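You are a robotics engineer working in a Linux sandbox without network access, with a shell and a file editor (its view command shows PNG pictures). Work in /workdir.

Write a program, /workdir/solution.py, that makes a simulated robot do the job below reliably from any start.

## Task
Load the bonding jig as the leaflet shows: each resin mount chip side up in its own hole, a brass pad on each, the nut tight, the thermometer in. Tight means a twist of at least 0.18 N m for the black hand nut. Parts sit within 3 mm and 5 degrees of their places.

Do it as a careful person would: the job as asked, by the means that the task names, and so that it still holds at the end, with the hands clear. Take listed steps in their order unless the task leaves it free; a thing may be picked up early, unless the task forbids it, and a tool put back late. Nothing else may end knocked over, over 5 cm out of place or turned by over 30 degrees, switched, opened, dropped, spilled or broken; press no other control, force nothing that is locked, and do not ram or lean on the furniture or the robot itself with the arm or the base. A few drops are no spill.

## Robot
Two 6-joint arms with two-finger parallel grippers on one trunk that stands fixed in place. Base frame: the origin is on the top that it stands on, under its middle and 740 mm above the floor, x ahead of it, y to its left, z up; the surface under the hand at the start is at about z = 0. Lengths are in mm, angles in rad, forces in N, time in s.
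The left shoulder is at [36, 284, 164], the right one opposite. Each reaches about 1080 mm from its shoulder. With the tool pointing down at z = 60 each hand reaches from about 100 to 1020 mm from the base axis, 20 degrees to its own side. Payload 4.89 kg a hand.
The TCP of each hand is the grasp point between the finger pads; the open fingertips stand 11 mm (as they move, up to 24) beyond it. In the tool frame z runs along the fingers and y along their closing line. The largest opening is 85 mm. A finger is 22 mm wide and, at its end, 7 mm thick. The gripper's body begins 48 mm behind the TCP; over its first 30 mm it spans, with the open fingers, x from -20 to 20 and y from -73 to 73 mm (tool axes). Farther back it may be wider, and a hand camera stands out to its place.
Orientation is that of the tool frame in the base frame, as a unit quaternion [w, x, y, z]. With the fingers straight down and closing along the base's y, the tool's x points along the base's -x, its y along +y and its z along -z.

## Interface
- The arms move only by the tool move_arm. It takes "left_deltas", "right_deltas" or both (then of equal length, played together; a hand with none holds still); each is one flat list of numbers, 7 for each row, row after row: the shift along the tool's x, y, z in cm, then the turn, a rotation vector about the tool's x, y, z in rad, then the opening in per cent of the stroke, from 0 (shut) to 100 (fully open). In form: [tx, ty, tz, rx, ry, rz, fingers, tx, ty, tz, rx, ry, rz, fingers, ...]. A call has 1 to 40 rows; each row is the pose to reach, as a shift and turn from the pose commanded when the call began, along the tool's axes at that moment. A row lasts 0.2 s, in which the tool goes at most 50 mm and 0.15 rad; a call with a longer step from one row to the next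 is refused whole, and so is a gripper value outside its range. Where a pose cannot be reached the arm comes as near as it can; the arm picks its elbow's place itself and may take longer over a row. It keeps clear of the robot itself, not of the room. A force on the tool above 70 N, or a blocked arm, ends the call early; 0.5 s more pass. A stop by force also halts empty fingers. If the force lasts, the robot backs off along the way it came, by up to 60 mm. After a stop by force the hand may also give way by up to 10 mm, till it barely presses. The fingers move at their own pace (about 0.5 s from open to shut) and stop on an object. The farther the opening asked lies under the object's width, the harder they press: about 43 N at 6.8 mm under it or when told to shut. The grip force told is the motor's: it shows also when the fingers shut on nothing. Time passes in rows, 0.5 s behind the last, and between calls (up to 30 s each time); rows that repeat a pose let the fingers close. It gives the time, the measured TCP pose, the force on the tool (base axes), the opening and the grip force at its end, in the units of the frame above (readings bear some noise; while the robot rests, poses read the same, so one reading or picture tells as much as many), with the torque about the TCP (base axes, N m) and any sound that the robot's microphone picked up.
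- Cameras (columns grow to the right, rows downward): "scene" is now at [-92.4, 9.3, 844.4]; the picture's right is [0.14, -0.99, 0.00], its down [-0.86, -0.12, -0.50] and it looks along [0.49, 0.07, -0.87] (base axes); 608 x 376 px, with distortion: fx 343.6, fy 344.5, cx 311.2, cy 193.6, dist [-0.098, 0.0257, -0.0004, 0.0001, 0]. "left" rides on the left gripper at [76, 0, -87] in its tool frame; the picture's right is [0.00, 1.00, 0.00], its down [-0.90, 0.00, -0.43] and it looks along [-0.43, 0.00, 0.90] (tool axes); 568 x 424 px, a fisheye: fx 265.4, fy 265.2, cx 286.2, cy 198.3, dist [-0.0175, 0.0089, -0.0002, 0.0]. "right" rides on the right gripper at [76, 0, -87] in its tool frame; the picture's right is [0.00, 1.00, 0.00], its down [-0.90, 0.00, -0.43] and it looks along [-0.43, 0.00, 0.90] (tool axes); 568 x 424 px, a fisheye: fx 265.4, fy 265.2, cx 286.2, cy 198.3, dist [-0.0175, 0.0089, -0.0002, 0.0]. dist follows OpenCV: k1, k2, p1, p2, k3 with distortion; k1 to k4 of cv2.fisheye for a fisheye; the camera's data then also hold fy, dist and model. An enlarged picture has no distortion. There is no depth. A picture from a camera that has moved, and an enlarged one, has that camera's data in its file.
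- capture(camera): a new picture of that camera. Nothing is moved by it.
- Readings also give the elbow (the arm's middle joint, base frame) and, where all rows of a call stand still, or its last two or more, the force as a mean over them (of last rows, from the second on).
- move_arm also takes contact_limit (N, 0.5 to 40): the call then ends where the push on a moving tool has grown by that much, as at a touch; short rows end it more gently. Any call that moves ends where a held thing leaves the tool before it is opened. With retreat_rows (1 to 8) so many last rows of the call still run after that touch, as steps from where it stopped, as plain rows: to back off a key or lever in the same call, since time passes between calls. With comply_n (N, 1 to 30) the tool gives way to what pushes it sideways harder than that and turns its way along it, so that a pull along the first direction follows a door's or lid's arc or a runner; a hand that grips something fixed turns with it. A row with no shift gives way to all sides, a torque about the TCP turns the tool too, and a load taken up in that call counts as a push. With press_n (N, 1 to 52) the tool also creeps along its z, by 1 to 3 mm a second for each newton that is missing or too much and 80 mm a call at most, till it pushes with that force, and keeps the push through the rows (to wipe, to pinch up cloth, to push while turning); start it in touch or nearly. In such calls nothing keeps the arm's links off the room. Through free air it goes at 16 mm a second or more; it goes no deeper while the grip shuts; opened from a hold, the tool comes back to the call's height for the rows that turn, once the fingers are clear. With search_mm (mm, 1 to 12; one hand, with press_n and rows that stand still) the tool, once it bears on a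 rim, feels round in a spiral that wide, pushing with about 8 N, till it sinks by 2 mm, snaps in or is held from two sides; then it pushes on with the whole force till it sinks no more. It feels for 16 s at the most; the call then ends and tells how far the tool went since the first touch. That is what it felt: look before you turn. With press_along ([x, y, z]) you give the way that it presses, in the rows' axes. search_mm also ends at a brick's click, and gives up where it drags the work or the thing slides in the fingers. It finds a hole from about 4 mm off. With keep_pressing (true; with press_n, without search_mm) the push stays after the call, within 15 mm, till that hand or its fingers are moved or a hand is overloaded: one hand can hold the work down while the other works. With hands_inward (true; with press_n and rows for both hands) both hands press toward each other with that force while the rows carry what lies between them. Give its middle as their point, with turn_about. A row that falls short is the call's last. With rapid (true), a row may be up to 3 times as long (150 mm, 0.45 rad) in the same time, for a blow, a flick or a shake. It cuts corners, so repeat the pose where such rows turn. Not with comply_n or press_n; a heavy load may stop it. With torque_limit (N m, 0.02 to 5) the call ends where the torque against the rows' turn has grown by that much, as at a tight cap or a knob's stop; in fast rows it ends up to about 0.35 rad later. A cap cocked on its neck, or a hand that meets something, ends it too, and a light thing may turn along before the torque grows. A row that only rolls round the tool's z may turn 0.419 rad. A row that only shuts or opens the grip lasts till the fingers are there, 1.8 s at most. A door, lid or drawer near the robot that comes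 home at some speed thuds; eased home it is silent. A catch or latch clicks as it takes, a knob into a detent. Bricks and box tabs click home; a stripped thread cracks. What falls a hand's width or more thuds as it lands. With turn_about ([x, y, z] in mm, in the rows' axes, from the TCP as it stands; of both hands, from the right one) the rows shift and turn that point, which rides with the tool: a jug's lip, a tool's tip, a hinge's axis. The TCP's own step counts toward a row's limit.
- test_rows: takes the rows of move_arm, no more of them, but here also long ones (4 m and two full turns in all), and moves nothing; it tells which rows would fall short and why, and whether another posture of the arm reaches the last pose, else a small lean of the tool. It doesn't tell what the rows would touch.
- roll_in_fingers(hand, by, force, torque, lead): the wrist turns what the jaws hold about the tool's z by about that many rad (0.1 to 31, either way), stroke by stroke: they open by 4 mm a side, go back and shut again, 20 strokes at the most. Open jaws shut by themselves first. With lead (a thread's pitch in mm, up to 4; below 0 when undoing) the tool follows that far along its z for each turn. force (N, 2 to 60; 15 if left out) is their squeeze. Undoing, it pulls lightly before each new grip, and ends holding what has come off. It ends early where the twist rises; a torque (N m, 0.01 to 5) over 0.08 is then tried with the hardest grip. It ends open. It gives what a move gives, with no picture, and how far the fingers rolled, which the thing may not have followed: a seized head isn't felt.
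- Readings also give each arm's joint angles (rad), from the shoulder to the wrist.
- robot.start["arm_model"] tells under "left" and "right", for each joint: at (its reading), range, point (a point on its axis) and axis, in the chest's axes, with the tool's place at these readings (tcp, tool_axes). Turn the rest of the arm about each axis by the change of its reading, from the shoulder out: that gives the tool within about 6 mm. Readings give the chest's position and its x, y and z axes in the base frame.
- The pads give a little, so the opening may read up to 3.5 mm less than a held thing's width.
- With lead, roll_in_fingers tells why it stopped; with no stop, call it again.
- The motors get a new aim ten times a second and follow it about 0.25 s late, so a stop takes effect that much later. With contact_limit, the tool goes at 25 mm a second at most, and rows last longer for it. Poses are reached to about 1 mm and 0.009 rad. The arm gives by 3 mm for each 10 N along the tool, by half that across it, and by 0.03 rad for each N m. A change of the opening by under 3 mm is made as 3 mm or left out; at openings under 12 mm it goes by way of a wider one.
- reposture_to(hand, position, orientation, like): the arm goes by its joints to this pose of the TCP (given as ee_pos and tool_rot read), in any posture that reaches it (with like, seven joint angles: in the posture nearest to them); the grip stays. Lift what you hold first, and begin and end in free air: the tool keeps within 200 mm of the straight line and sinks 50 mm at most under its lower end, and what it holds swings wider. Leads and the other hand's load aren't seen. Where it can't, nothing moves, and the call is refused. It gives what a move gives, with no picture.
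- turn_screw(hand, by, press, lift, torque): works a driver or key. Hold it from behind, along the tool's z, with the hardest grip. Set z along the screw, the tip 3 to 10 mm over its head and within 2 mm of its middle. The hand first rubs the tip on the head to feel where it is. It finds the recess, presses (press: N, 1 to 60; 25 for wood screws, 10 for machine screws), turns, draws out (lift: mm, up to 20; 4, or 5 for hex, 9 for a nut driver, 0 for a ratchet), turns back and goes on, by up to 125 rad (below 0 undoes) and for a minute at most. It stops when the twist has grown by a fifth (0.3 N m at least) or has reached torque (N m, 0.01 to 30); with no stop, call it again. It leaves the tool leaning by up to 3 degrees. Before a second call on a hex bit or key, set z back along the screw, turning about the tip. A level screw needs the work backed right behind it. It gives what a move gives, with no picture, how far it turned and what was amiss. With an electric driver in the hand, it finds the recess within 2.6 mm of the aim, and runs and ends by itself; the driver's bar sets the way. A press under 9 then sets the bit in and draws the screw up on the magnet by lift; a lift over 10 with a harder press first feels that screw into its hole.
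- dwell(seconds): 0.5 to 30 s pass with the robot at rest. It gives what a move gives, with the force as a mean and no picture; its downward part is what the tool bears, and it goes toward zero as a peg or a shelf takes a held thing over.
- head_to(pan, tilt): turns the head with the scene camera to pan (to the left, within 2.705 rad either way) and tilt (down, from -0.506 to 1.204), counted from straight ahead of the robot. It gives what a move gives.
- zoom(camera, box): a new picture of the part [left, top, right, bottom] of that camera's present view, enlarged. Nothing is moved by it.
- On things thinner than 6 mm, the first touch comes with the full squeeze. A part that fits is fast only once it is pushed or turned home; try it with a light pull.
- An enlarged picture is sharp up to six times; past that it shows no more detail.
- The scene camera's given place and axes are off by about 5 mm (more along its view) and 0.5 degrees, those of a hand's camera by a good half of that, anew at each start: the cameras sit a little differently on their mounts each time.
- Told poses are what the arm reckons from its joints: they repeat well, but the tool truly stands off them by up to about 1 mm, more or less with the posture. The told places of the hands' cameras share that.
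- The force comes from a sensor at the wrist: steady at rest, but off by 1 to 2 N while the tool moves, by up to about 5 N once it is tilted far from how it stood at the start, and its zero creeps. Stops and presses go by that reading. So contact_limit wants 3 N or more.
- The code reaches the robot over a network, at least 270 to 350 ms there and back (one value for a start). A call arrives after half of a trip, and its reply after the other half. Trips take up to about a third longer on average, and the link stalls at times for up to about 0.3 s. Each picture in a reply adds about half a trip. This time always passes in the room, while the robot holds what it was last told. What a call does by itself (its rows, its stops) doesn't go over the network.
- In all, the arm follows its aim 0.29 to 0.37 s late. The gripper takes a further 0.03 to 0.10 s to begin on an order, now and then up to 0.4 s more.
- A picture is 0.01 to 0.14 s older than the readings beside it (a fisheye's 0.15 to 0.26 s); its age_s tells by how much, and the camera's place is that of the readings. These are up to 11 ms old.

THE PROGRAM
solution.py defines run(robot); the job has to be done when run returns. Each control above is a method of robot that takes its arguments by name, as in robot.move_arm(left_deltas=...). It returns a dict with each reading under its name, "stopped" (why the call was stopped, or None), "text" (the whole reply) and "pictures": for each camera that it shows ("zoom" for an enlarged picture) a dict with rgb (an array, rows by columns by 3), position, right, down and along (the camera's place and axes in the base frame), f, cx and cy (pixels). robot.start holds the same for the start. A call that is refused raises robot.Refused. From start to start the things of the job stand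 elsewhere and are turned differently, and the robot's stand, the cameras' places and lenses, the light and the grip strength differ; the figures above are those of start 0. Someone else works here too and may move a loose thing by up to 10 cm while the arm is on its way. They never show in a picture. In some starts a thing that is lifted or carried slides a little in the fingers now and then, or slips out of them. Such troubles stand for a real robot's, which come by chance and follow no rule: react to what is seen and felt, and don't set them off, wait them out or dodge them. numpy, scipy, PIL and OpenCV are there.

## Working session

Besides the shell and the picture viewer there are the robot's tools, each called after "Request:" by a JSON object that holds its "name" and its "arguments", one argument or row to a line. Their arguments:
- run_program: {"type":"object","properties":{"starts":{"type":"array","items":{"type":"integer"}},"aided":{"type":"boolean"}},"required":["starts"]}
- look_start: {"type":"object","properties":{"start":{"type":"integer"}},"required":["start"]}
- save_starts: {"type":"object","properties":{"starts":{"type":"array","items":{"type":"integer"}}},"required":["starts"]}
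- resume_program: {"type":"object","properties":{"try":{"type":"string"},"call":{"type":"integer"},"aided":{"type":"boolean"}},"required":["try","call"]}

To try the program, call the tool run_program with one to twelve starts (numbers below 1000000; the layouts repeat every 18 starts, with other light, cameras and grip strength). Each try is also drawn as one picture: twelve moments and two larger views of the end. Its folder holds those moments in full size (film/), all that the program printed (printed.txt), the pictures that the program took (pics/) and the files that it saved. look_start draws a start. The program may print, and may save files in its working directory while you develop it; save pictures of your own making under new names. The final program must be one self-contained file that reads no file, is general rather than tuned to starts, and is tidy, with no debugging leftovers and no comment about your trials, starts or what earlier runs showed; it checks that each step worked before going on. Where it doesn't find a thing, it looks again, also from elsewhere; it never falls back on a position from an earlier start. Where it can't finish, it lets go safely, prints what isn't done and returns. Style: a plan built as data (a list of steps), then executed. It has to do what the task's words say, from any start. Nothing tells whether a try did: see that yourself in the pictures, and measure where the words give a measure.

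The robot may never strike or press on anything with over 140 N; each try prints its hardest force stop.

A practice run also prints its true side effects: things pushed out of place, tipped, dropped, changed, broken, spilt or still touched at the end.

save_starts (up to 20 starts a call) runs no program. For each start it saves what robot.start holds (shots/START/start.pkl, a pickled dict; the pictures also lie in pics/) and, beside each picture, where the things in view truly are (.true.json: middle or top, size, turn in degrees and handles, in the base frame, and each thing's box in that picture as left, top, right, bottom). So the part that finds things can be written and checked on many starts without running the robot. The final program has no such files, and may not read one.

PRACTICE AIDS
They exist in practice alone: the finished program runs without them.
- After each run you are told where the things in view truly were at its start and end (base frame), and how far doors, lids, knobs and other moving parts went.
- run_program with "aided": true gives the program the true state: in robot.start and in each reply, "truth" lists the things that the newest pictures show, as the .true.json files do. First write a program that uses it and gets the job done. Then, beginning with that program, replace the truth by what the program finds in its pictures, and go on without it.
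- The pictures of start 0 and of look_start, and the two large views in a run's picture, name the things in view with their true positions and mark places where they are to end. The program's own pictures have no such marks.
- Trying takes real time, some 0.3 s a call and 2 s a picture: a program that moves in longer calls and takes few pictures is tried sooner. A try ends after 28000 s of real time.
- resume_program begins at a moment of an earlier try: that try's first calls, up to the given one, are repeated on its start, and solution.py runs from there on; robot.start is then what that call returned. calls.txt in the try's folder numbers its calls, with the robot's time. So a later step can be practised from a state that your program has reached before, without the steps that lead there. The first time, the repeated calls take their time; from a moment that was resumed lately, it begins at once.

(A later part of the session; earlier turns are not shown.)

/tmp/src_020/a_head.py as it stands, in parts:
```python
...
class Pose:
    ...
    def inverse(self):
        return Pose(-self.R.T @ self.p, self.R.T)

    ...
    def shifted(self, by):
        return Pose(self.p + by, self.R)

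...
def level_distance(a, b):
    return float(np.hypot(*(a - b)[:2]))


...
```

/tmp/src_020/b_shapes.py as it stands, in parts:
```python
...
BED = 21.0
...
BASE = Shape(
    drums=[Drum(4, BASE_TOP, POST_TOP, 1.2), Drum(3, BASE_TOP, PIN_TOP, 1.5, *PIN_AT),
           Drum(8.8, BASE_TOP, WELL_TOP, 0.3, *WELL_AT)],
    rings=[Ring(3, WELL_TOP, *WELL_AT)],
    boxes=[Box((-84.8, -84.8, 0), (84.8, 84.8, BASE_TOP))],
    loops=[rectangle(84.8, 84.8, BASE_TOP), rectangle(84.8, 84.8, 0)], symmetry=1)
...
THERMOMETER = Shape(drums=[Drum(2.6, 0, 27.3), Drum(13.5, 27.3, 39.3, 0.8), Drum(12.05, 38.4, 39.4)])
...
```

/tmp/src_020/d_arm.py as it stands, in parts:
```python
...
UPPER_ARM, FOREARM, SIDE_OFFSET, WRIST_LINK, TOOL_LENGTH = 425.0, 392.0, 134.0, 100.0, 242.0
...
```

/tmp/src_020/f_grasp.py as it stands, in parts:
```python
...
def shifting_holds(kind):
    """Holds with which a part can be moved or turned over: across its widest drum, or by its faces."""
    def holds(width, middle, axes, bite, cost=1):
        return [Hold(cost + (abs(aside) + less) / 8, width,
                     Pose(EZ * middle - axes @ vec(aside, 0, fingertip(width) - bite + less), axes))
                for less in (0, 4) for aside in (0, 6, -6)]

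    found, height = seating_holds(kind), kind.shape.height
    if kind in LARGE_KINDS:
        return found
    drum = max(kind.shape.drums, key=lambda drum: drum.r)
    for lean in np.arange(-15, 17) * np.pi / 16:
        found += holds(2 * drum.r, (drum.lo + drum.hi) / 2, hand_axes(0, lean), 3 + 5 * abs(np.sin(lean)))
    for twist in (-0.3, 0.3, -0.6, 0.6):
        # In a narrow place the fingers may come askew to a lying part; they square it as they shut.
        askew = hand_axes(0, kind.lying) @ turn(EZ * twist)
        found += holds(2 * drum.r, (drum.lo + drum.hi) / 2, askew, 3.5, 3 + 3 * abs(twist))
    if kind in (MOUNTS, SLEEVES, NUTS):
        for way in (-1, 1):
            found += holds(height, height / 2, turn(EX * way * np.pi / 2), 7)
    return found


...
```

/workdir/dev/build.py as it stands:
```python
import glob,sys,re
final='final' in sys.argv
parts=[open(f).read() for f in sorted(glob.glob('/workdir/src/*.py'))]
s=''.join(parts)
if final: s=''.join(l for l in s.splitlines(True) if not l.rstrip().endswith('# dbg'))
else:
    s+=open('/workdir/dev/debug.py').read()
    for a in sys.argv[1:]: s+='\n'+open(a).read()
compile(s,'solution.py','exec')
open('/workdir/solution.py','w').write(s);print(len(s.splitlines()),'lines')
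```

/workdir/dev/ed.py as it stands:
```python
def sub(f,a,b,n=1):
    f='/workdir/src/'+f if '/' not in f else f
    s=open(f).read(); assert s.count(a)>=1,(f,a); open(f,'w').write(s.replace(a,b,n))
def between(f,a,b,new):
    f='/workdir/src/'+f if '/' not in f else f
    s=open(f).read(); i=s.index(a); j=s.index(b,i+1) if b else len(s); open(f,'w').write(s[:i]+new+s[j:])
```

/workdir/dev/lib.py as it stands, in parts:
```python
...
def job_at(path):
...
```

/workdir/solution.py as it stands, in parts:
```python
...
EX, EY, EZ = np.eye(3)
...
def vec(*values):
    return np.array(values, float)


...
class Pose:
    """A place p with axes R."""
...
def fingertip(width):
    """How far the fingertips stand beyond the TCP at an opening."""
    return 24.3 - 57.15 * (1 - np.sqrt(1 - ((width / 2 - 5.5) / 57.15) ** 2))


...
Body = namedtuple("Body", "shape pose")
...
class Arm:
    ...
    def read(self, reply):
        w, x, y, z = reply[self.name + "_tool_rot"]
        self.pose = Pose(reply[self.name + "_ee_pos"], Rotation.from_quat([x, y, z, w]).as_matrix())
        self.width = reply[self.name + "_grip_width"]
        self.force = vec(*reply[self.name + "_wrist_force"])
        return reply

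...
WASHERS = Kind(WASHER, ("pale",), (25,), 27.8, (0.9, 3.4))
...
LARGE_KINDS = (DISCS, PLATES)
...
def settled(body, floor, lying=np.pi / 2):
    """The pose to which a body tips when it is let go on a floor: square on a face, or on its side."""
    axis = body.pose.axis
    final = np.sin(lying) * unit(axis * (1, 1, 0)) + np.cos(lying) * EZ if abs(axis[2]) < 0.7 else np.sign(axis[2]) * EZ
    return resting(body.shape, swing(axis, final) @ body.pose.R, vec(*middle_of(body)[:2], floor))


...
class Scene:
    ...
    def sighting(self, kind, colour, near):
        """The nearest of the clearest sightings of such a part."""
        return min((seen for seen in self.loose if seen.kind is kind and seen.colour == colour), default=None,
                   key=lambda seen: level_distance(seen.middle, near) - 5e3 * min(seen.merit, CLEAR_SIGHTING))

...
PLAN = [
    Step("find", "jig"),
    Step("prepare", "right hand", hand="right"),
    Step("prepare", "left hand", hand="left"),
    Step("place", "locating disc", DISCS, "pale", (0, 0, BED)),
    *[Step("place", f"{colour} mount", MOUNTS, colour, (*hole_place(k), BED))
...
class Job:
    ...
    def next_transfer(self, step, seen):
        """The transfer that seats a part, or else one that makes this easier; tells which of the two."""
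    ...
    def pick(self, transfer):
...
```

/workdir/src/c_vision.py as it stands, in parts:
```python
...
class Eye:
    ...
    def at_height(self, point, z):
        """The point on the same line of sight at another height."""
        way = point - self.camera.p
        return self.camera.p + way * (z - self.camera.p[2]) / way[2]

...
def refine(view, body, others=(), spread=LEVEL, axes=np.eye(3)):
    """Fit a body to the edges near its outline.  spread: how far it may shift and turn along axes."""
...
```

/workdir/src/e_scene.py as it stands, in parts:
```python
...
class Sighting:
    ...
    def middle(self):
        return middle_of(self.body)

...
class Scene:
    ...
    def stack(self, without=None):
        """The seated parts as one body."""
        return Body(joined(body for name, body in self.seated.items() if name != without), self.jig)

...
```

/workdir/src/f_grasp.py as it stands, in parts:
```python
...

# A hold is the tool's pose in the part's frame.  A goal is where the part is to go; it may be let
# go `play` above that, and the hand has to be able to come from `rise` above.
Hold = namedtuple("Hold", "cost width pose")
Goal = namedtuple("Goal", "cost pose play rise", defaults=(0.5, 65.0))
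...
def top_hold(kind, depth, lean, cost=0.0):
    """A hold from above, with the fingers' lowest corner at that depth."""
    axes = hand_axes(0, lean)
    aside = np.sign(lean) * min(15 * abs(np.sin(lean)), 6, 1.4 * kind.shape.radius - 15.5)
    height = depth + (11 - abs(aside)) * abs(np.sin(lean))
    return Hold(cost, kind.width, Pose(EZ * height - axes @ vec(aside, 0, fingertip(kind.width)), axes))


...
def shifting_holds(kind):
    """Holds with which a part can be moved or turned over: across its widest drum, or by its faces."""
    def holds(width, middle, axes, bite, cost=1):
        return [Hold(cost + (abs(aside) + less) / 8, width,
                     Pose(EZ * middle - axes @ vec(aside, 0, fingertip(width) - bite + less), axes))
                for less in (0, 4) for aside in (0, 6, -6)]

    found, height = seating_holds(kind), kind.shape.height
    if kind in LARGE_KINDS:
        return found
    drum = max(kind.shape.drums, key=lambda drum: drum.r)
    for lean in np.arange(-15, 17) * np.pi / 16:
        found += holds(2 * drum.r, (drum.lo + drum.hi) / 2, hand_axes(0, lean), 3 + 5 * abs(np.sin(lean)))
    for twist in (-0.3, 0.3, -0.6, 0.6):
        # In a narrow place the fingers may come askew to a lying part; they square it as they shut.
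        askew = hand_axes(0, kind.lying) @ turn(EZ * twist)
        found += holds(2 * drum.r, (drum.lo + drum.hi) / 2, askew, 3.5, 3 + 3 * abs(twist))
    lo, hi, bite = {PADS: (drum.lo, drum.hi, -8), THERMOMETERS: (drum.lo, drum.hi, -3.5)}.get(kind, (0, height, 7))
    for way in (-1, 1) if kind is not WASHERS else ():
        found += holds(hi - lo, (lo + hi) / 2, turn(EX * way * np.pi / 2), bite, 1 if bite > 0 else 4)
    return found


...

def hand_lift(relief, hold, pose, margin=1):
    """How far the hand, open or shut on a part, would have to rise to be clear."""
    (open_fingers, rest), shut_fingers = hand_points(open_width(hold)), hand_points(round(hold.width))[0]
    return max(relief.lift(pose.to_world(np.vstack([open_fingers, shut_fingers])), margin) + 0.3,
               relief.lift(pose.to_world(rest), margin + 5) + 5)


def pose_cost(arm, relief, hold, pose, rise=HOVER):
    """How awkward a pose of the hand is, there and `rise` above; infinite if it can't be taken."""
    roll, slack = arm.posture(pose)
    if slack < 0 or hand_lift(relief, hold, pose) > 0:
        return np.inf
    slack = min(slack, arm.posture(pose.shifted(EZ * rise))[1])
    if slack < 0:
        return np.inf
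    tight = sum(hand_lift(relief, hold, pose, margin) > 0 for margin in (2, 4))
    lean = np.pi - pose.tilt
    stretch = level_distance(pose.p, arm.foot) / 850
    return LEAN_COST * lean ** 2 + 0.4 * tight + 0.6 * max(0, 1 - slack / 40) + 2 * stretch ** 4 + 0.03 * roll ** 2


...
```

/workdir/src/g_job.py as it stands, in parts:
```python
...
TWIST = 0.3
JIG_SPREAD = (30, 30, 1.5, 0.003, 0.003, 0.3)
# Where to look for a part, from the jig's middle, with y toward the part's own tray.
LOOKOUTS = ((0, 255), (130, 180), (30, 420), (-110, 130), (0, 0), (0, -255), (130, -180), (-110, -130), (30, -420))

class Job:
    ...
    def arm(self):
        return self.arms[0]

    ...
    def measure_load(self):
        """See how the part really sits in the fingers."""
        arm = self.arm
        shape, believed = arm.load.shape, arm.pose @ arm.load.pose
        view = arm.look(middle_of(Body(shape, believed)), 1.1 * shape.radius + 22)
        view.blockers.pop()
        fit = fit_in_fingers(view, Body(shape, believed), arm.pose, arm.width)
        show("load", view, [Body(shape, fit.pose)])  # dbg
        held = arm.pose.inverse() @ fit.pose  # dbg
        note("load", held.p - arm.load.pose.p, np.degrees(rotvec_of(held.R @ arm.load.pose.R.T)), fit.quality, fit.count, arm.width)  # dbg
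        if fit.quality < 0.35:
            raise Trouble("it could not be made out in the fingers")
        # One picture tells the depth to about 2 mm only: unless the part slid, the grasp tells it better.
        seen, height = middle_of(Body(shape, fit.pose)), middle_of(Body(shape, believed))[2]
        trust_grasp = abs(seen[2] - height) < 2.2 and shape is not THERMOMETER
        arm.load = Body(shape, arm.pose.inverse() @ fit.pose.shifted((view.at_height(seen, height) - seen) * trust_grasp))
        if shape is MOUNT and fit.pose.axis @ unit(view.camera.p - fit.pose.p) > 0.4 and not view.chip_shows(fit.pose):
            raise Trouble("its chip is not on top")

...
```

View /tmp/m.png

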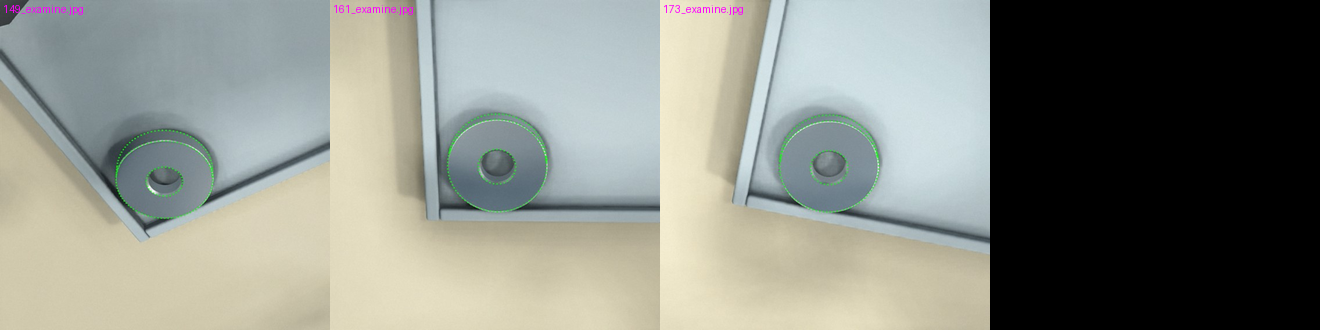

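```bash
cd /workdir; python - <<'E'
import sys; sys.path.insert(0,'dev')
from ed import *
sub('f_grasp.py','''# A hold is the tool's pose in the part's frame.  A goal is where the part is to go; it may be let
# go `play` above that, and the hand has to be able to come from `rise` above.
Hold = namedtuple("Hold", "cost width pose")''','''# A hold is the tool's pose in the part's frame; the fingers need `margin` round them.  A goal is where the
# part is to go; it may be let go `play` above that, and the hand has to be able to come from `rise` above.
Hold = namedtuple("Hold", "cost width pose margin", defaults=(1,))''')
sub('f_grasp.py','''    return Hold(cost, kind.width, Pose(EZ * height - axes @ vec(aside, 0, fingertip(kind.width)), axes))''','''    pose = Pose(EZ * height - axes @ vec(aside, 0, fingertip(kind.width)), axes)
    return Hold(cost, kind.width, pose, 5 if kind is WASHERS and lean else 1)''')
sub('f_grasp.py','def hand_lift(relief, hold, pose, margin=1):','def hand_lift(relief, hold, pose, margin):')
sub('f_grasp.py','hand_lift(relief, hold, pose) > 0:','hand_lift(relief, hold, pose, hold.margin) > 0:')
sub('f_grasp.py','''    if kind in LARGE_KINDS:
        return found
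''','''    if kind in (*LARGE_KINDS, WASHERS):
        return found
''')
sub('f_grasp.py','for way in (-1, 1) if kind is not WASHERS else ():','for way in (-1, 1):')
E
cat > /tmp/t7.py <<'E'
import sys,time; sys.path.insert(0,'/workdir/dev')
from lib import *
for run in sorted(glob.glob('runs/01[5-9]*')+glob.glob('runs/02*')):
    f=glob.glob(run+'/state/18_*')
    if not f: continue
    job=job_at(sorted(f)[0]); sc=job.scene; step=next(s for s in PLAN if s not in job.done); seen=sc.sighting(step.kind,step.colour,sc.jig.p); out=[]
    if not seen: continue
    for k in range(4):
        tr,seating=job.next_transfer(step,seen)
        out.append('%s%s(c%.1f h%.1f l%.1f)'%('' if tr.seen is seen else 'other:','SEAT' if seating else 'tray',tr.cost,tr.hold.cost,np.pi-tr.pick.tilt))
        if seating: break
        tr.seen.pose=settled(Body(tr.seen.kind.shape,tr.goal.pose),8)
    print(run[-11:],step.part,*out)
E
python /tmp/t7.py; grep -l 'washer' runs/*/log.txt | while read f; do awk '/== place the washer/{w=1} /== place the hand nut/{w=0} w&&/ grip /{printf "%s ", $5}' $f; done; echo
python dev/build.py final; awk 'length>120{print FILENAME":"FNR": "length}' solution.py; python - <<'E'
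import ast,re
s=open('/workdir/solution.py').read(); t=ast.parse(s)
names=set()
for n in ast.walk(t):
    if isinstance(n,(ast.FunctionDef,ast.ClassDef)): names.add(n.name)
    if isinstance(n,ast.Name) and isinstance(n.ctx,ast.Store): names.add(n.id)
    if isinstance(n,ast.arg): names.add(n.arg)
    if isinstance(n,ast.alias): names.add(n.asname or n.name)
print([n for n in names if len(re.findall(r'\b'+n+r'\b',s))<2])
E
```

```text
015_start13 washer SEAT(c0.5 h0.0 l0.0)
/015_start9 washer SEAT(c0.9 h0.0 l0.0)
/016_start1 washer SEAT(c0.2 h0.0 l0.0)
/016_start3 washer SEAT(c0.9 h0.0 l0.0)
016_start31 washer SEAT(c0.4 h0.0 l0.0)
018_start24 washer SEAT(c0.5 h0.0 l0.0)
019_start30 washer SEAT(c0.6 h0.0 l0.0)
020_start22 washer SEAT(c0.6 h0.0 l0.0)
020_start23 washer SEAT(c0.4 h0.0 l0.0)
021_start26 washer SEAT(c0.7 h0.0 l0.0)
021_start29 washer tray(c1.7 h1.0 l0.0) SEAT(c0.4 h0.0 l0.0)
021_start36 washer SEAT(c0.7 h0.0 l0.0)
021_start43 washer tray(c1.2 h1.0 l0.0) SEAT(c0.3 h0.0 l0.0)
28.000 28.100 27.900 28.100 27.600 28.100 27.500 27.900 28.100 27.600 28.100 28.100 28.100 28.100 27.600 27.600 27.600 28.000 27.600 28.000 0.000 26.700 27.500 
1801 lines
solution.py:765: 122
solution.py:1201: 123
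solution.py:1536: 122
solution.py:1685: 123
['__matmul__', '__str__']
```

```bash
cd /workdir; sed -n '765p;1201p;1536p;1685p' solution.py
```

```text
        bend = np.arccos(np.clip((out ** 2 + up ** 2 - UPPER_ARM ** 2 - FOREARM ** 2) / (2 * UPPER_ARM * FOREARM), -1, 1))
        return sorted((seen for seen in self.loose if level_distance(seen.middle, self.jig.p) < 70 + seen.kind.shape.radius
        arm.load = Body(shape, arm.pose.inverse() @ fit.pose.shifted((view.at_height(seen, height) - seen) * trust_grasp))
            disc = refine(view, Body(self.scene.stack().shape, jig), [Body(BASE, jig)], (0.7, 0.7, 1e-4, 1e-6, 1e-6, 0.01))
```

```bash
cd /workdir; python - <<'E'
import sys; sys.path.insert(0,'dev')
from ed import *
sub('d_arm.py','''        bend = np.arccos(np.clip((out ** 2 + up ** 2 - UPPER_ARM ** 2 - FOREARM ** 2) / (2 * UPPER_ARM * FOREARM), -1, 1))
''','''        cosine = (out ** 2 + up ** 2 - UPPER_ARM ** 2 - FOREARM ** 2) / (2 * UPPER_ARM * FOREARM)
        bend = np.arccos(np.clip(cosine, -1, 1))
''')
between('e_scene.py','        return sorted((seen for seen in self.loose if level_distance(seen.middle, self.jig.p) < 70',None,'''        found = [seen for seen in self.loose
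                 if level_distance(seen.middle, self.jig.p) < 70 + seen.kind.shape.radius and seen.middle[2] > BED]
        return sorted(found, key=lambda seen: -seen.middle[2])
''')
sub('g_job.py','''        trust_grasp = abs(seen[2] - height) < 2.2 and shape is not THERMOMETER
        arm.load = Body(shape, arm.pose.inverse() @ fit.pose.shifted((view.at_height(seen, height) - seen) * trust_grasp))
''','''        slid = abs(seen[2] - height) > 2.2 or shape is THERMOMETER
        pose = fit.pose if slid else fit.pose.shifted(view.at_height(seen, height) - seen)
        arm.load = Body(shape, arm.pose.inverse() @ pose)
''')
sub('g_job.py','''            disc = refine(view, Body(self.scene.stack().shape, jig), [Body(BASE, jig)], (0.7, 0.7, 1e-4, 1e-6, 1e-6, 0.01))
''','''            disc = refine(view, Body(self.scene.stack().shape, jig), [Body(BASE, jig)], DISC_PLAY)
''')
sub('g_job.py','''JIG_SPREAD = (30, 30, 1.5, 0.003, 0.003, 0.3)
''','''JIG_SPREAD = (30, 30, 1.5, 0.003, 0.003, 0.3)
DISC_PLAY = (0.7, 0.7, 1e-4, 1e-6, 1e-6, 0.01)
''')
E
tail -5 src/e_scene.py; head -3 src/f_grasp.py; tail -3 src/b_shapes.py | cat -A | cut -c1-50; python dev/build.py; cp -r src /tmp/src_022
```

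```text
    def strays(self):
        """The loose parts that lie on the jig, the highest first."""
        found = [seen for seen in self.loose
                 if level_distance(seen.middle, self.jig.p) < 70 + seen.kind.shape.radius and seen.middle[2] > BED]
        return sorted(found, key=lambda seen: -seen.middle[2])


# ---------------------------------------------------------------------------------------------
    return hidden$
$
$
1932 lines
```

Request:
{"name": "run_program", "arguments": {
  "starts": [61,47,34,35]
}}

```text
start 61: the program ran to its end; ended at 989 s after 428 calls; force stops 0; side effects: none; picture: runs/022_start61/film.png
truly, at the start (base frame, mm): bonding jig base middle [340.0, -30.0, 58.0], turned -90.0 degrees; white locating disc middle [405.0, 255.0, 21.0], turned -90.0 degrees; red resin mount middle [225.0, 222.0, 18.0], turned -53.0 degrees; black resin mount middle [285.0, 329.0, 18.0], turned -45.0 degrees; yellow resin mount middle [237.0, 145.0, 18.0], turned -90.0 degrees; green resin mount middle [300.0, 145.0, 18.0], turned -90.0 degrees; orange resin mount middle [300.0, 220.0, 18.0], turned -90.0 degrees; blue resin mount middle [237.0, 295.0, 18.0], turned -90.0 degrees; brass pressure pad middle [277.0, -271.0, 23.0], turned 70.0 degrees; brass pressure pad middle [408.0, -318.0, 23.0], turned 9.0 degrees; brass pressure pad middle [304.0, -355.0, 23.0], turned -90.0 degrees; brass pressure pad middle [236.0, -205.0, 23.0], turned -90.0 degrees; brass pressure pad middle [213.0, -278.0, 23.0], turned 135.0 degrees; brass pressure pad middle [236.0, -355.0, 23.0], turned -90.0 degrees; pressure plate middle [415.0, -218.0, 19.0], turned -90.0 degrees; red buffer sleeve middle [455.0, -325.0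, 16.0], turned -90.0 degrees
truly, at the end (base frame, mm): bonding jig base middle [340.0, -30.0, 58.0], turned -90.0 degrees; white locating disc middle [340.0, -30.0, 34.0], turned -90.0 degrees; red resin mount middle [340.0, -78.0, 31.0], turned -55.0 degrees; black resin mount middle [382.0, -54.0, 31.0], turned -79.0 degrees; yellow resin mount middle [382.0, -6.0, 31.0], turned -75.0 degrees; green resin mount middle [340.0, 19.0, 31.0], turned -119.0 degrees; orange resin mount middle [299.0, -6.0, 31.0], turned -89.0 degrees; blue resin mount middle [298.0, -53.0, 31.0], turned -121.0 degrees; brass pressure pad middle [298.0, -6.0, 52.0], turned 70.0 degrees; brass pressure pad middle [382.0, -6.0, 52.0], turned 9.0 degrees; brass pressure pad middle [382.0, -54.0, 52.0], turned -90.0 degrees; brass pressure pad middle [299.0, -53.0, 52.0], turned -91.0 degrees; brass pressure pad middle [340.0, 18.0, 52.0], turned 135.0 degrees; brass pressure pad middle [340.0, -78.0, 52.0], turned -59.0 degrees; pressure plate middle [340.0, -31.0, 61.0], turned -90.0 degrees; red buffer sleeve middle [340.0, -31.0, 80.0], turned -92.0 degrees
While trying to place the washer: the fingers did not get hold of it
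The jig is loaded.

start 47: the program ran to its end; ended at 994 s after 440 calls; force stops 0; side effects: none; picture: runs/022_start47/film.png
truly, at the start (base frame, mm): bonding jig base middle [390.0, 170.0, 58.0], turned -90.0 degrees; white locating disc middle [455.0, 455.0, 21.0], turned -90.0 degrees; black resin mount middle [335.0, 484.0, 18.0], turned 77.0 degrees; yellow resin mount middle [287.0, 345.0, 18.0], turned -90.0 degrees; green resin mount middle [350.0, 345.0, 18.0], turned -90.0 degrees; orange resin mount middle [331.0, 434.0, 18.0], turned 113.0 degrees; blue resin mount middle [224.0, 569.0, 10.0], turned 42.0 degrees; brass pressure pad middle [354.0, -5.0, 23.0], turned -90.0 degrees; brass pressure pad middle [354.0, -80.0, 23.0], turned -90.0 degrees; brass pressure pad middle [354.0, -155.0, 23.0], turned -90.0 degrees; brass pressure pad middle [286.0, -5.0, 23.0], turned -90.0 degrees; brass pressure pad middle [286.0, -80.0, 23.0], turned -90.0 degrees; brass pressure pad middle [286.0, -155.0, 23.0], turned -90.0 degrees; pressure plate middle [465.0, -18.0, 19.0], turned -90.0 degrees; red buffer sleeve middle [505.0, -125.0, 16.0], turned -90.0 degrees; thick washer middle [515.0, -196.0, 11.0], turned 7.0 degrees
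truly, at the end (base frame, mm): bonding jig base middle [390.0, 170.0, 58.0], turned -90.0 degrees; white locating disc middle [389.0, 169.0, 34.0], turned -90.0 degrees; red resin mount middle [390.0, 121.0, 31.0], turned -8.0 degrees; black resin mount middle [431.0, 144.0, 31.0], turned 12.0 degrees; green resin mount middle [389.0, 216.0, 31.0], turned -92.0 degrees; orange resin mount middle [347.0, 193.0, 31.0], turned -146.0 degrees; blue resin mount middle [347.0, 144.0, 31.0], turned -53.0 degrees; brass pressure pad middle [347.0, 144.0, 52.0], turned -89.0 degrees; brass pressure pad middle [389.0, 216.0, 52.0], turned -103.0 degrees; brass pressure pad middle [431.0, 144.0, 52.0], turned -92.0 degrees; brass pressure pad middle [348.0, 193.0, 52.0], turned -90.0 degrees; brass pressure pad middle [431.0, 192.0, 52.0], turned -61.0 degrees; brass pressure pad middle [390.0, 120.0, 52.0], turned -91.0 degrees; pressure plate middle [390.0, 169.0, 61.0], turned -90.0 degrees; red buffer sleeve middle [390.0, 170.0, 80.0], turned -92.0 degrees; thick washer middle [390.0, 170.0, 90.0], turned 67.0 degrees
While trying to place the orange mount: the fingers did not get hold of it
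While trying to place the washer: the fingers did not get hold of it
The jig is loaded.

start 34: the program ran to its end; ended at 946 s after 407 calls; force stops 0; side effects: none; picture: runs/022_start34/film.png
truly, at the start (base frame, mm): bonding jig base middle [340.0, 120.0, 58.0], turned -90.0 degrees; white locating disc middle [405.0, 405.0, 21.0], turned -90.0 degrees; red resin mount middle [237.0, 370.0, 18.0], turned -90.0 degrees; yellow resin mount middle [237.0, 295.0, 18.0], turned -90.0 degrees; green resin mount middle [300.0, 295.0, 18.0], turned -90.0 degrees; orange resin mount middle [290.0, 347.0, 18.0], turned -24.0 degrees; brass pressure pad middle [304.0, -55.0, 23.0], turned -90.0 degrees; brass pressure pad middle [307.0, -156.0, 23.0], turned -20.0 degrees; brass pressure pad middle [288.0, -235.0, 23.0], turned 39.0 degrees; brass pressure pad middle [236.0, -55.0, 23.0], turned -90.0 degrees; brass pressure pad middle [234.0, -110.0, 23.0], turned 1.0 degrees; brass pressure pad middle [221.0, -242.0, 23.0], turned 121.0 degrees; pressure plate middle [415.0, -68.0, 19.0], turned -90.0 degrees; red buffer sleeve middle [455.0, -175.0, 16.0], turned -90.0 degrees; thick washer middle [445.0, -233.0, 11.0], turned -90.0 degrees; dial thermometer middle [480.0, 306.0, 28.0], turned 82.0 degrees
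truly, at the end (base frame, mm): bonding jig base middle [340.0, 119.0, 58.0], turned -90.0 degrees; white locating disc middle [340.0, 119.0, 34.0], turned -90.0 degrees; red resin mount middle [339.0, 72.0, 31.0], turned -88.0 degrees; blue resin mount middle [298.0, 96.0, 31.0], turned -30.0 degrees; brass pressure pad middle [298.0, 96.0, 52.0], turned -89.0 degrees; brass pressure pad middle [381.0, 143.0, 52.0], turned 14.0 degrees; brass pressure pad middle [381.0, 95.0, 52.0], turned 38.0 degrees; brass pressure pad middle [298.0, 143.0, 52.0], turned -90.0 degrees; brass pressure pad middle [340.0, 167.0, 52.0], turned 5.0 degrees; brass pressure pad middle [340.0, 72.0, 52.0], turned 121.0 degrees; pressure plate middle [340.0, 119.0, 61.0], turned -90.0 degrees; red buffer sleeve middle [339.0, 120.0, 80.0], turned -92.0 degrees; thick washer middle [340.0, 119.0, 90.0], turned -89.0 degrees; dial thermometer middle [408.0, 51.0, 43.0], turned 81.0 degrees; black hand nut middle [340.0, 119.0, 101.0], turned 33.0 degrees
The jig is loaded.

start 35: the program ran to its end; ended at 1024 s after 417 calls; force stops 0; side effects: none; picture: runs/022_start35/film.png
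truly, at the start (base frame, mm): bonding jig base middle [340.0, 20.0, 58.0], turned -90.0 degrees; white locating disc middle [405.0, 305.0, 21.0], turned -90.0 degrees; red resin mount middle [237.0, 270.0, 18.0], turned -90.0 degrees; black resin mount middle [300.0, 345.0, 18.0], turned -90.0 degrees; yellow resin mount middle [237.0, 195.0, 18.0], turned -90.0 degrees; green resin mount middle [300.0, 195.0, 18.0], turned -90.0 degrees; orange resin mount middle [300.0, 270.0, 18.0], turned -90.0 degrees; blue resin mount middle [226.0, 319.0, 18.0], turned 160.0 degrees; brass pressure pad middle [304.0, -155.0, 23.0], turned -90.0 degrees; brass pressure pad middle [304.0, -230.0, 23.0], turned -90.0 degrees; brass pressure pad middle [294.0, -324.0, 23.0], turned -60.0 degrees; brass pressure pad middle [236.0, -155.0, 23.0], turned -90.0 degrees; brass pressure pad middle [245.0, -242.0, 23.0], turned 28.0 degrees; brass pressure pad middle [236.0, -305.0, 23.0], turned -90.0 degrees; pressure plate middle [415.0, -168.0, 19.0], turned -90.0 degrees; red buffer sleeve middle [455.0, -275.0, 16.0], turned -90.0 degrees
truly, at the end (base frame, mm): bonding jig base middle [339.0, 20.0, 58.0], turned -90.0 degrees; white locating disc middle [340.0, 19.0, 34.0], turned -91.0 degrees; red resin mount middle [340.0, -28.0, 31.0], turned 177.0 degrees; black resin mount middle [381.0, -5.0, 31.0], turned -125.0 degrees; yellow resin mount middle [382.0, 43.0, 31.0], turned -71.0 degrees; green resin mount middle [340.0, 67.0, 31.0], turned -115.0 degrees; orange resin mount middle [299.0, 43.0, 31.0], turned -138.0 degrees; blue resin mount middle [298.0, -4.0, 31.0], turned 128.0 degrees; brass pressure pad middle [298.0, -4.0, 52.0], turned -88.0 degrees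; brass pressure pad middle [341.0, 67.0, 52.0], turned -59.0 degrees; brass pressure pad middle [382.0, -5.0, 52.0], turned -61.0 degrees; brass pressure pad middle [300.0, 43.0, 52.0], turned -86.0 degrees; brass pressure pad middle [382.0, 43.0, 52.0], turned 28.0 degrees; brass pressure pad middle [340.0, -29.0, 52.0], turned -74.0 degrees; pressure plate middle [340.0, 20.0, 61.0], turned -30.0 degrees; red buffer sleeve middle [339.0, 20.0, 80.0], turned -92.0 degrees
While trying to place the orange mount: the fingers did not get hold of it
The jig is loaded.
```

```bash
cd /workdir; python dev/sum.py 022 | cut -c1-150 | grep -v -e 'again' -e SOUND -e 'STOPPED'; for r in runs/022_start61 runs/022_start47; do awk '/== place the washer/{w=1} /== place the hand nut/{w=0} w' $r/log.txt | grep -e ' grip ' -e ' examine' -e transfer -e 'survey ' -e ' load '| cut -c1-4,18-130; done; grep -B8 'TROUBLE the fingers' runs/022_start47/log.txt runs/022_start35/log.txt | grep -e ' grip ' -e ' examine ' | cut -c10-120
```

```text
## 022_start34  407  945.5 1779 finished
38 survey 10 parts; 
77 survey 19 parts; 
360 washer | confirm [-0.55,-0.83,1.52] 1.039 0.906 173
lowest {'scene': 0.61, 'leaflet': 0.79, 'examine': 0.76, 'jig': 0.73, 'load': 0.74, 'confirm': 0.77, 'unreachable': 5}
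## 022_start35  417 1023.7 2013 finished
35 survey 10 parts; 
64 survey 18 parts; 
106 orange mount | TROUBLE the fingers did not get hold of it [300.10,269.30,37.60]
129 survey 16 parts; 
208 red mount | load [-0.46,0.02,3.23] [0.22,-0.71,0.13] 0.795 262 29.100
247 pad on the orange | searched [2.94,-0.71,0.91] [-2.10,3.50,6.20]
250 pad on the orange | confirm [2.47,-0.17,0.11] 0.714 0.852 299
370 washer | confirm [-0.55,0.36,0.55] 3.524 0.857 173
410 thermometer | load [1.35,-0.07,-2.26] [-0.32,0.19,0.00] 0.778 327 26.200
lowest {'scene': 0.54, 'leaflet': 0.88, 'examine': 0.74, 'jig': 0.64, 'load': 0.74, 'confirm': 0.76}
## 022_start47  440  993.4 1956 finished
36 survey 10 parts; 
65 survey 18 parts; 
107 orange mount | TROUBLE the fingers did not get hold of it [330.50,433.80,37.20]
133 survey 17 parts; 
356 washer | transfer right cost 1.750 hold 1 27.800 lean 0.000 0.000 tilt 0.000 0.000 [299,-20,8]
359 washer | transfer right cost 1.452 hold 1 27.800 lean 0.000 0.000 tilt 0.000 0.000 [299,-20,8]
364 washer | TROUBLE the fingers did not get hold of it [515.20,-196,36.50]
375 survey 4 parts; 
lowest {'scene': 0.55, 'leaflet': 0.81, 'examine': 0.77, 'jig': 0.73, 'load': 0.74, 'confirm': 0.74}
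## 022_start61  428  989.0 1914 finished
37 survey 10 parts; 
71 survey 19 parts; 
328 washer | transfer right cost 1.203 hold 1 27.800 lean 0.000 0.000 tilt 0.000 0.000 [341,-220,8]
331 washer | transfer right cost 1.188 hold 1 27.800 lean 0.000 0.000 tilt 0.000 0.000 [341,-220,8]
336 washer | TROUBLE the fingers did not get hold of it [472.50,-394,37.10]
351 survey 4 parts; 
352 washer | transfer right cost 1.167 hold 1 27.800 lean 0.000 0.000 tilt 0.000 0.000 [341,-220,8]
355 washer | transfer right cost 1.167 hold 1 27.800 lean 0.000 0.000 tilt 0.000 0.000 [341,-220,8]
382 washer | confirm [0.16,0.14,-0.36] 2.737 0.895 172
lowest {'scene': 0.5, 'leaflet': 0.79, 'examine': 0.77, 'jig': 0.72, 'load': 0.78, 'confirm': 0.79}
 328transfer right cost 1.203 hold 1 27.800 lean 0.000 0.000 tilt 0.000 0.000 [341,-220,8]
 330examine [472.08,-394.64,8.00] [0.55,-0.23,0.00] 0.000 0.774 pale
 331transfer right cost 1.188 hold 1 27.800 lean 0.000 0.000 tilt 0.000 0.000 [341,-220,8]
 336grip 0.000 [0.42,0.64,2.02] [-2.10,1.10,5.60]
 351survey [472.50,-394,0] ((5 pale [469,-390,8] 0 0.870) (6 black [393,-397,8] 0 0.910) (7 pale [473,121,8] 0 0.800)
 352transfer right cost 1.167 hold 1 27.800 lean 0.000 0.000 tilt 0.000 0.000 [341,-220,8]
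 354examine [469.47,-390.30,8.00] [-0.00,-0.58,-0.00] 0.000 0.817 pale
 355transfer right cost 1.167 hold 1 27.800 lean 0.000 0.000 tilt 0.000 0.000 [341,-220,8]
 360grip 27.600 [-0.07,0.40,0.02] [-1,1.40,0.50]
 365transfer right cost 0.274 hold 0 27.800 lean 0.000 0.000 tilt 0.000 0.000 [341,-30,88]
 367examine [340.60,-220.20,8.00] [0.17,-0.24,-0.00] 0.000 0.839 pale
 368transfer right cost 0.274 hold 0 27.800 lean 0.000 0.000 tilt 0.000 0.000 [341,-30,88]
 373grip 28.100 [0.10,0.40,-0.58] [-0.70,1.30,0.50]
 376load [0.38,0.27,-0.77] [0.01,1.52,-0.03] 0.894 192 28.100
 356transfer right cost 1.750 hold 1 27.800 lean 0.000 0.000 tilt 0.000 0.000 [299,-20,8]
 358examine [514.78,-196.12,8.00] [0.78,0.06,0.00] 0.000 0.830 pale
 359transfer right cost 1.452 hold 1 27.800 lean 0.000 0.000 tilt 0.000 0.000 [299,-20,8]
 364grip 0.000 [0.42,0.12,1.42] [0.60,0,0.10]
 375survey [515.20,-196,0] ((5 pale [515,-189,8] 0 0.730) (6 black [426,-133,8] 0 0.860) (7 pale [456,329,8] 0 0.710)
 376transfer right cost 2.000 hold 0 27.800 lean 0.400 0.400 tilt 0.000 0.000 [389,169,88]
 378examine [514.58,-188.97,8.00] [0.07,0.20,0.00] 0.000 0.851 pale
 379transfer right cost 1.949 hold 0 27.800 lean 0.400 0.400 tilt 0.000 0.000 [389,169,88]
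 384grip 27.600 [0.31,0.19,-1.19] [1.10,0.90,1.10]
 387load [-0.82,0.72,0.28] [-0.15,0.28,0.18] 0.822 192 27.600
start47/log.txt- 102  220.2  342 examine [330.96,433.52,8.00] [0.10,-0.03,0.00] 0.000 0.900 orange
start47/log.txt- 107  228.3  350 grip 0.000 [-0.46,0.28,-0.80] [0.30,0.60,-0.20]
start47/log.txt- 358  672.3 1044 examine [514.78,-196.12,8.00] [0.78,0.06,0.00] 0.000 0.830 pale
start47/log.txt- 364  684.4 1058 grip 0.000 [0.42,0.12,1.42] [0.60,0,0.10]
start35/log.txt- 101  228.6  354 examine [300.28,269.73,8.00] [-0.45,-0.52,-0.00] 0.000 0.916 orange
start35/log.txt- 106  237.4  362 grip 0.000 [-0.18,-0.43,-0.40] [-0.20,0.10,0]
```

```bash
cd /workdir; ls; wc -l src/*.py
```

```text
dev
pics
runs
shots
solution.py
src
start0
  117 src/a_head.py
  225 src/b_shapes.py
  336 src/c_vision.py
  205 src/d_arm.py
  333 src/e_scene.py
  150 src/f_grasp.py
  472 src/g_job.py
 1838 total
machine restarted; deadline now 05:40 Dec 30
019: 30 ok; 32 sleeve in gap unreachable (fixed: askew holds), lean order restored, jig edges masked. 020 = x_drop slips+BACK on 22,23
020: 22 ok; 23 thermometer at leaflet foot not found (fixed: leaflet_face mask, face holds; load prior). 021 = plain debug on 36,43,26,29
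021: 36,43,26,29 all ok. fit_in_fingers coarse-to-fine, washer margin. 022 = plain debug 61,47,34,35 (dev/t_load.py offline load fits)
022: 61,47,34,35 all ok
```

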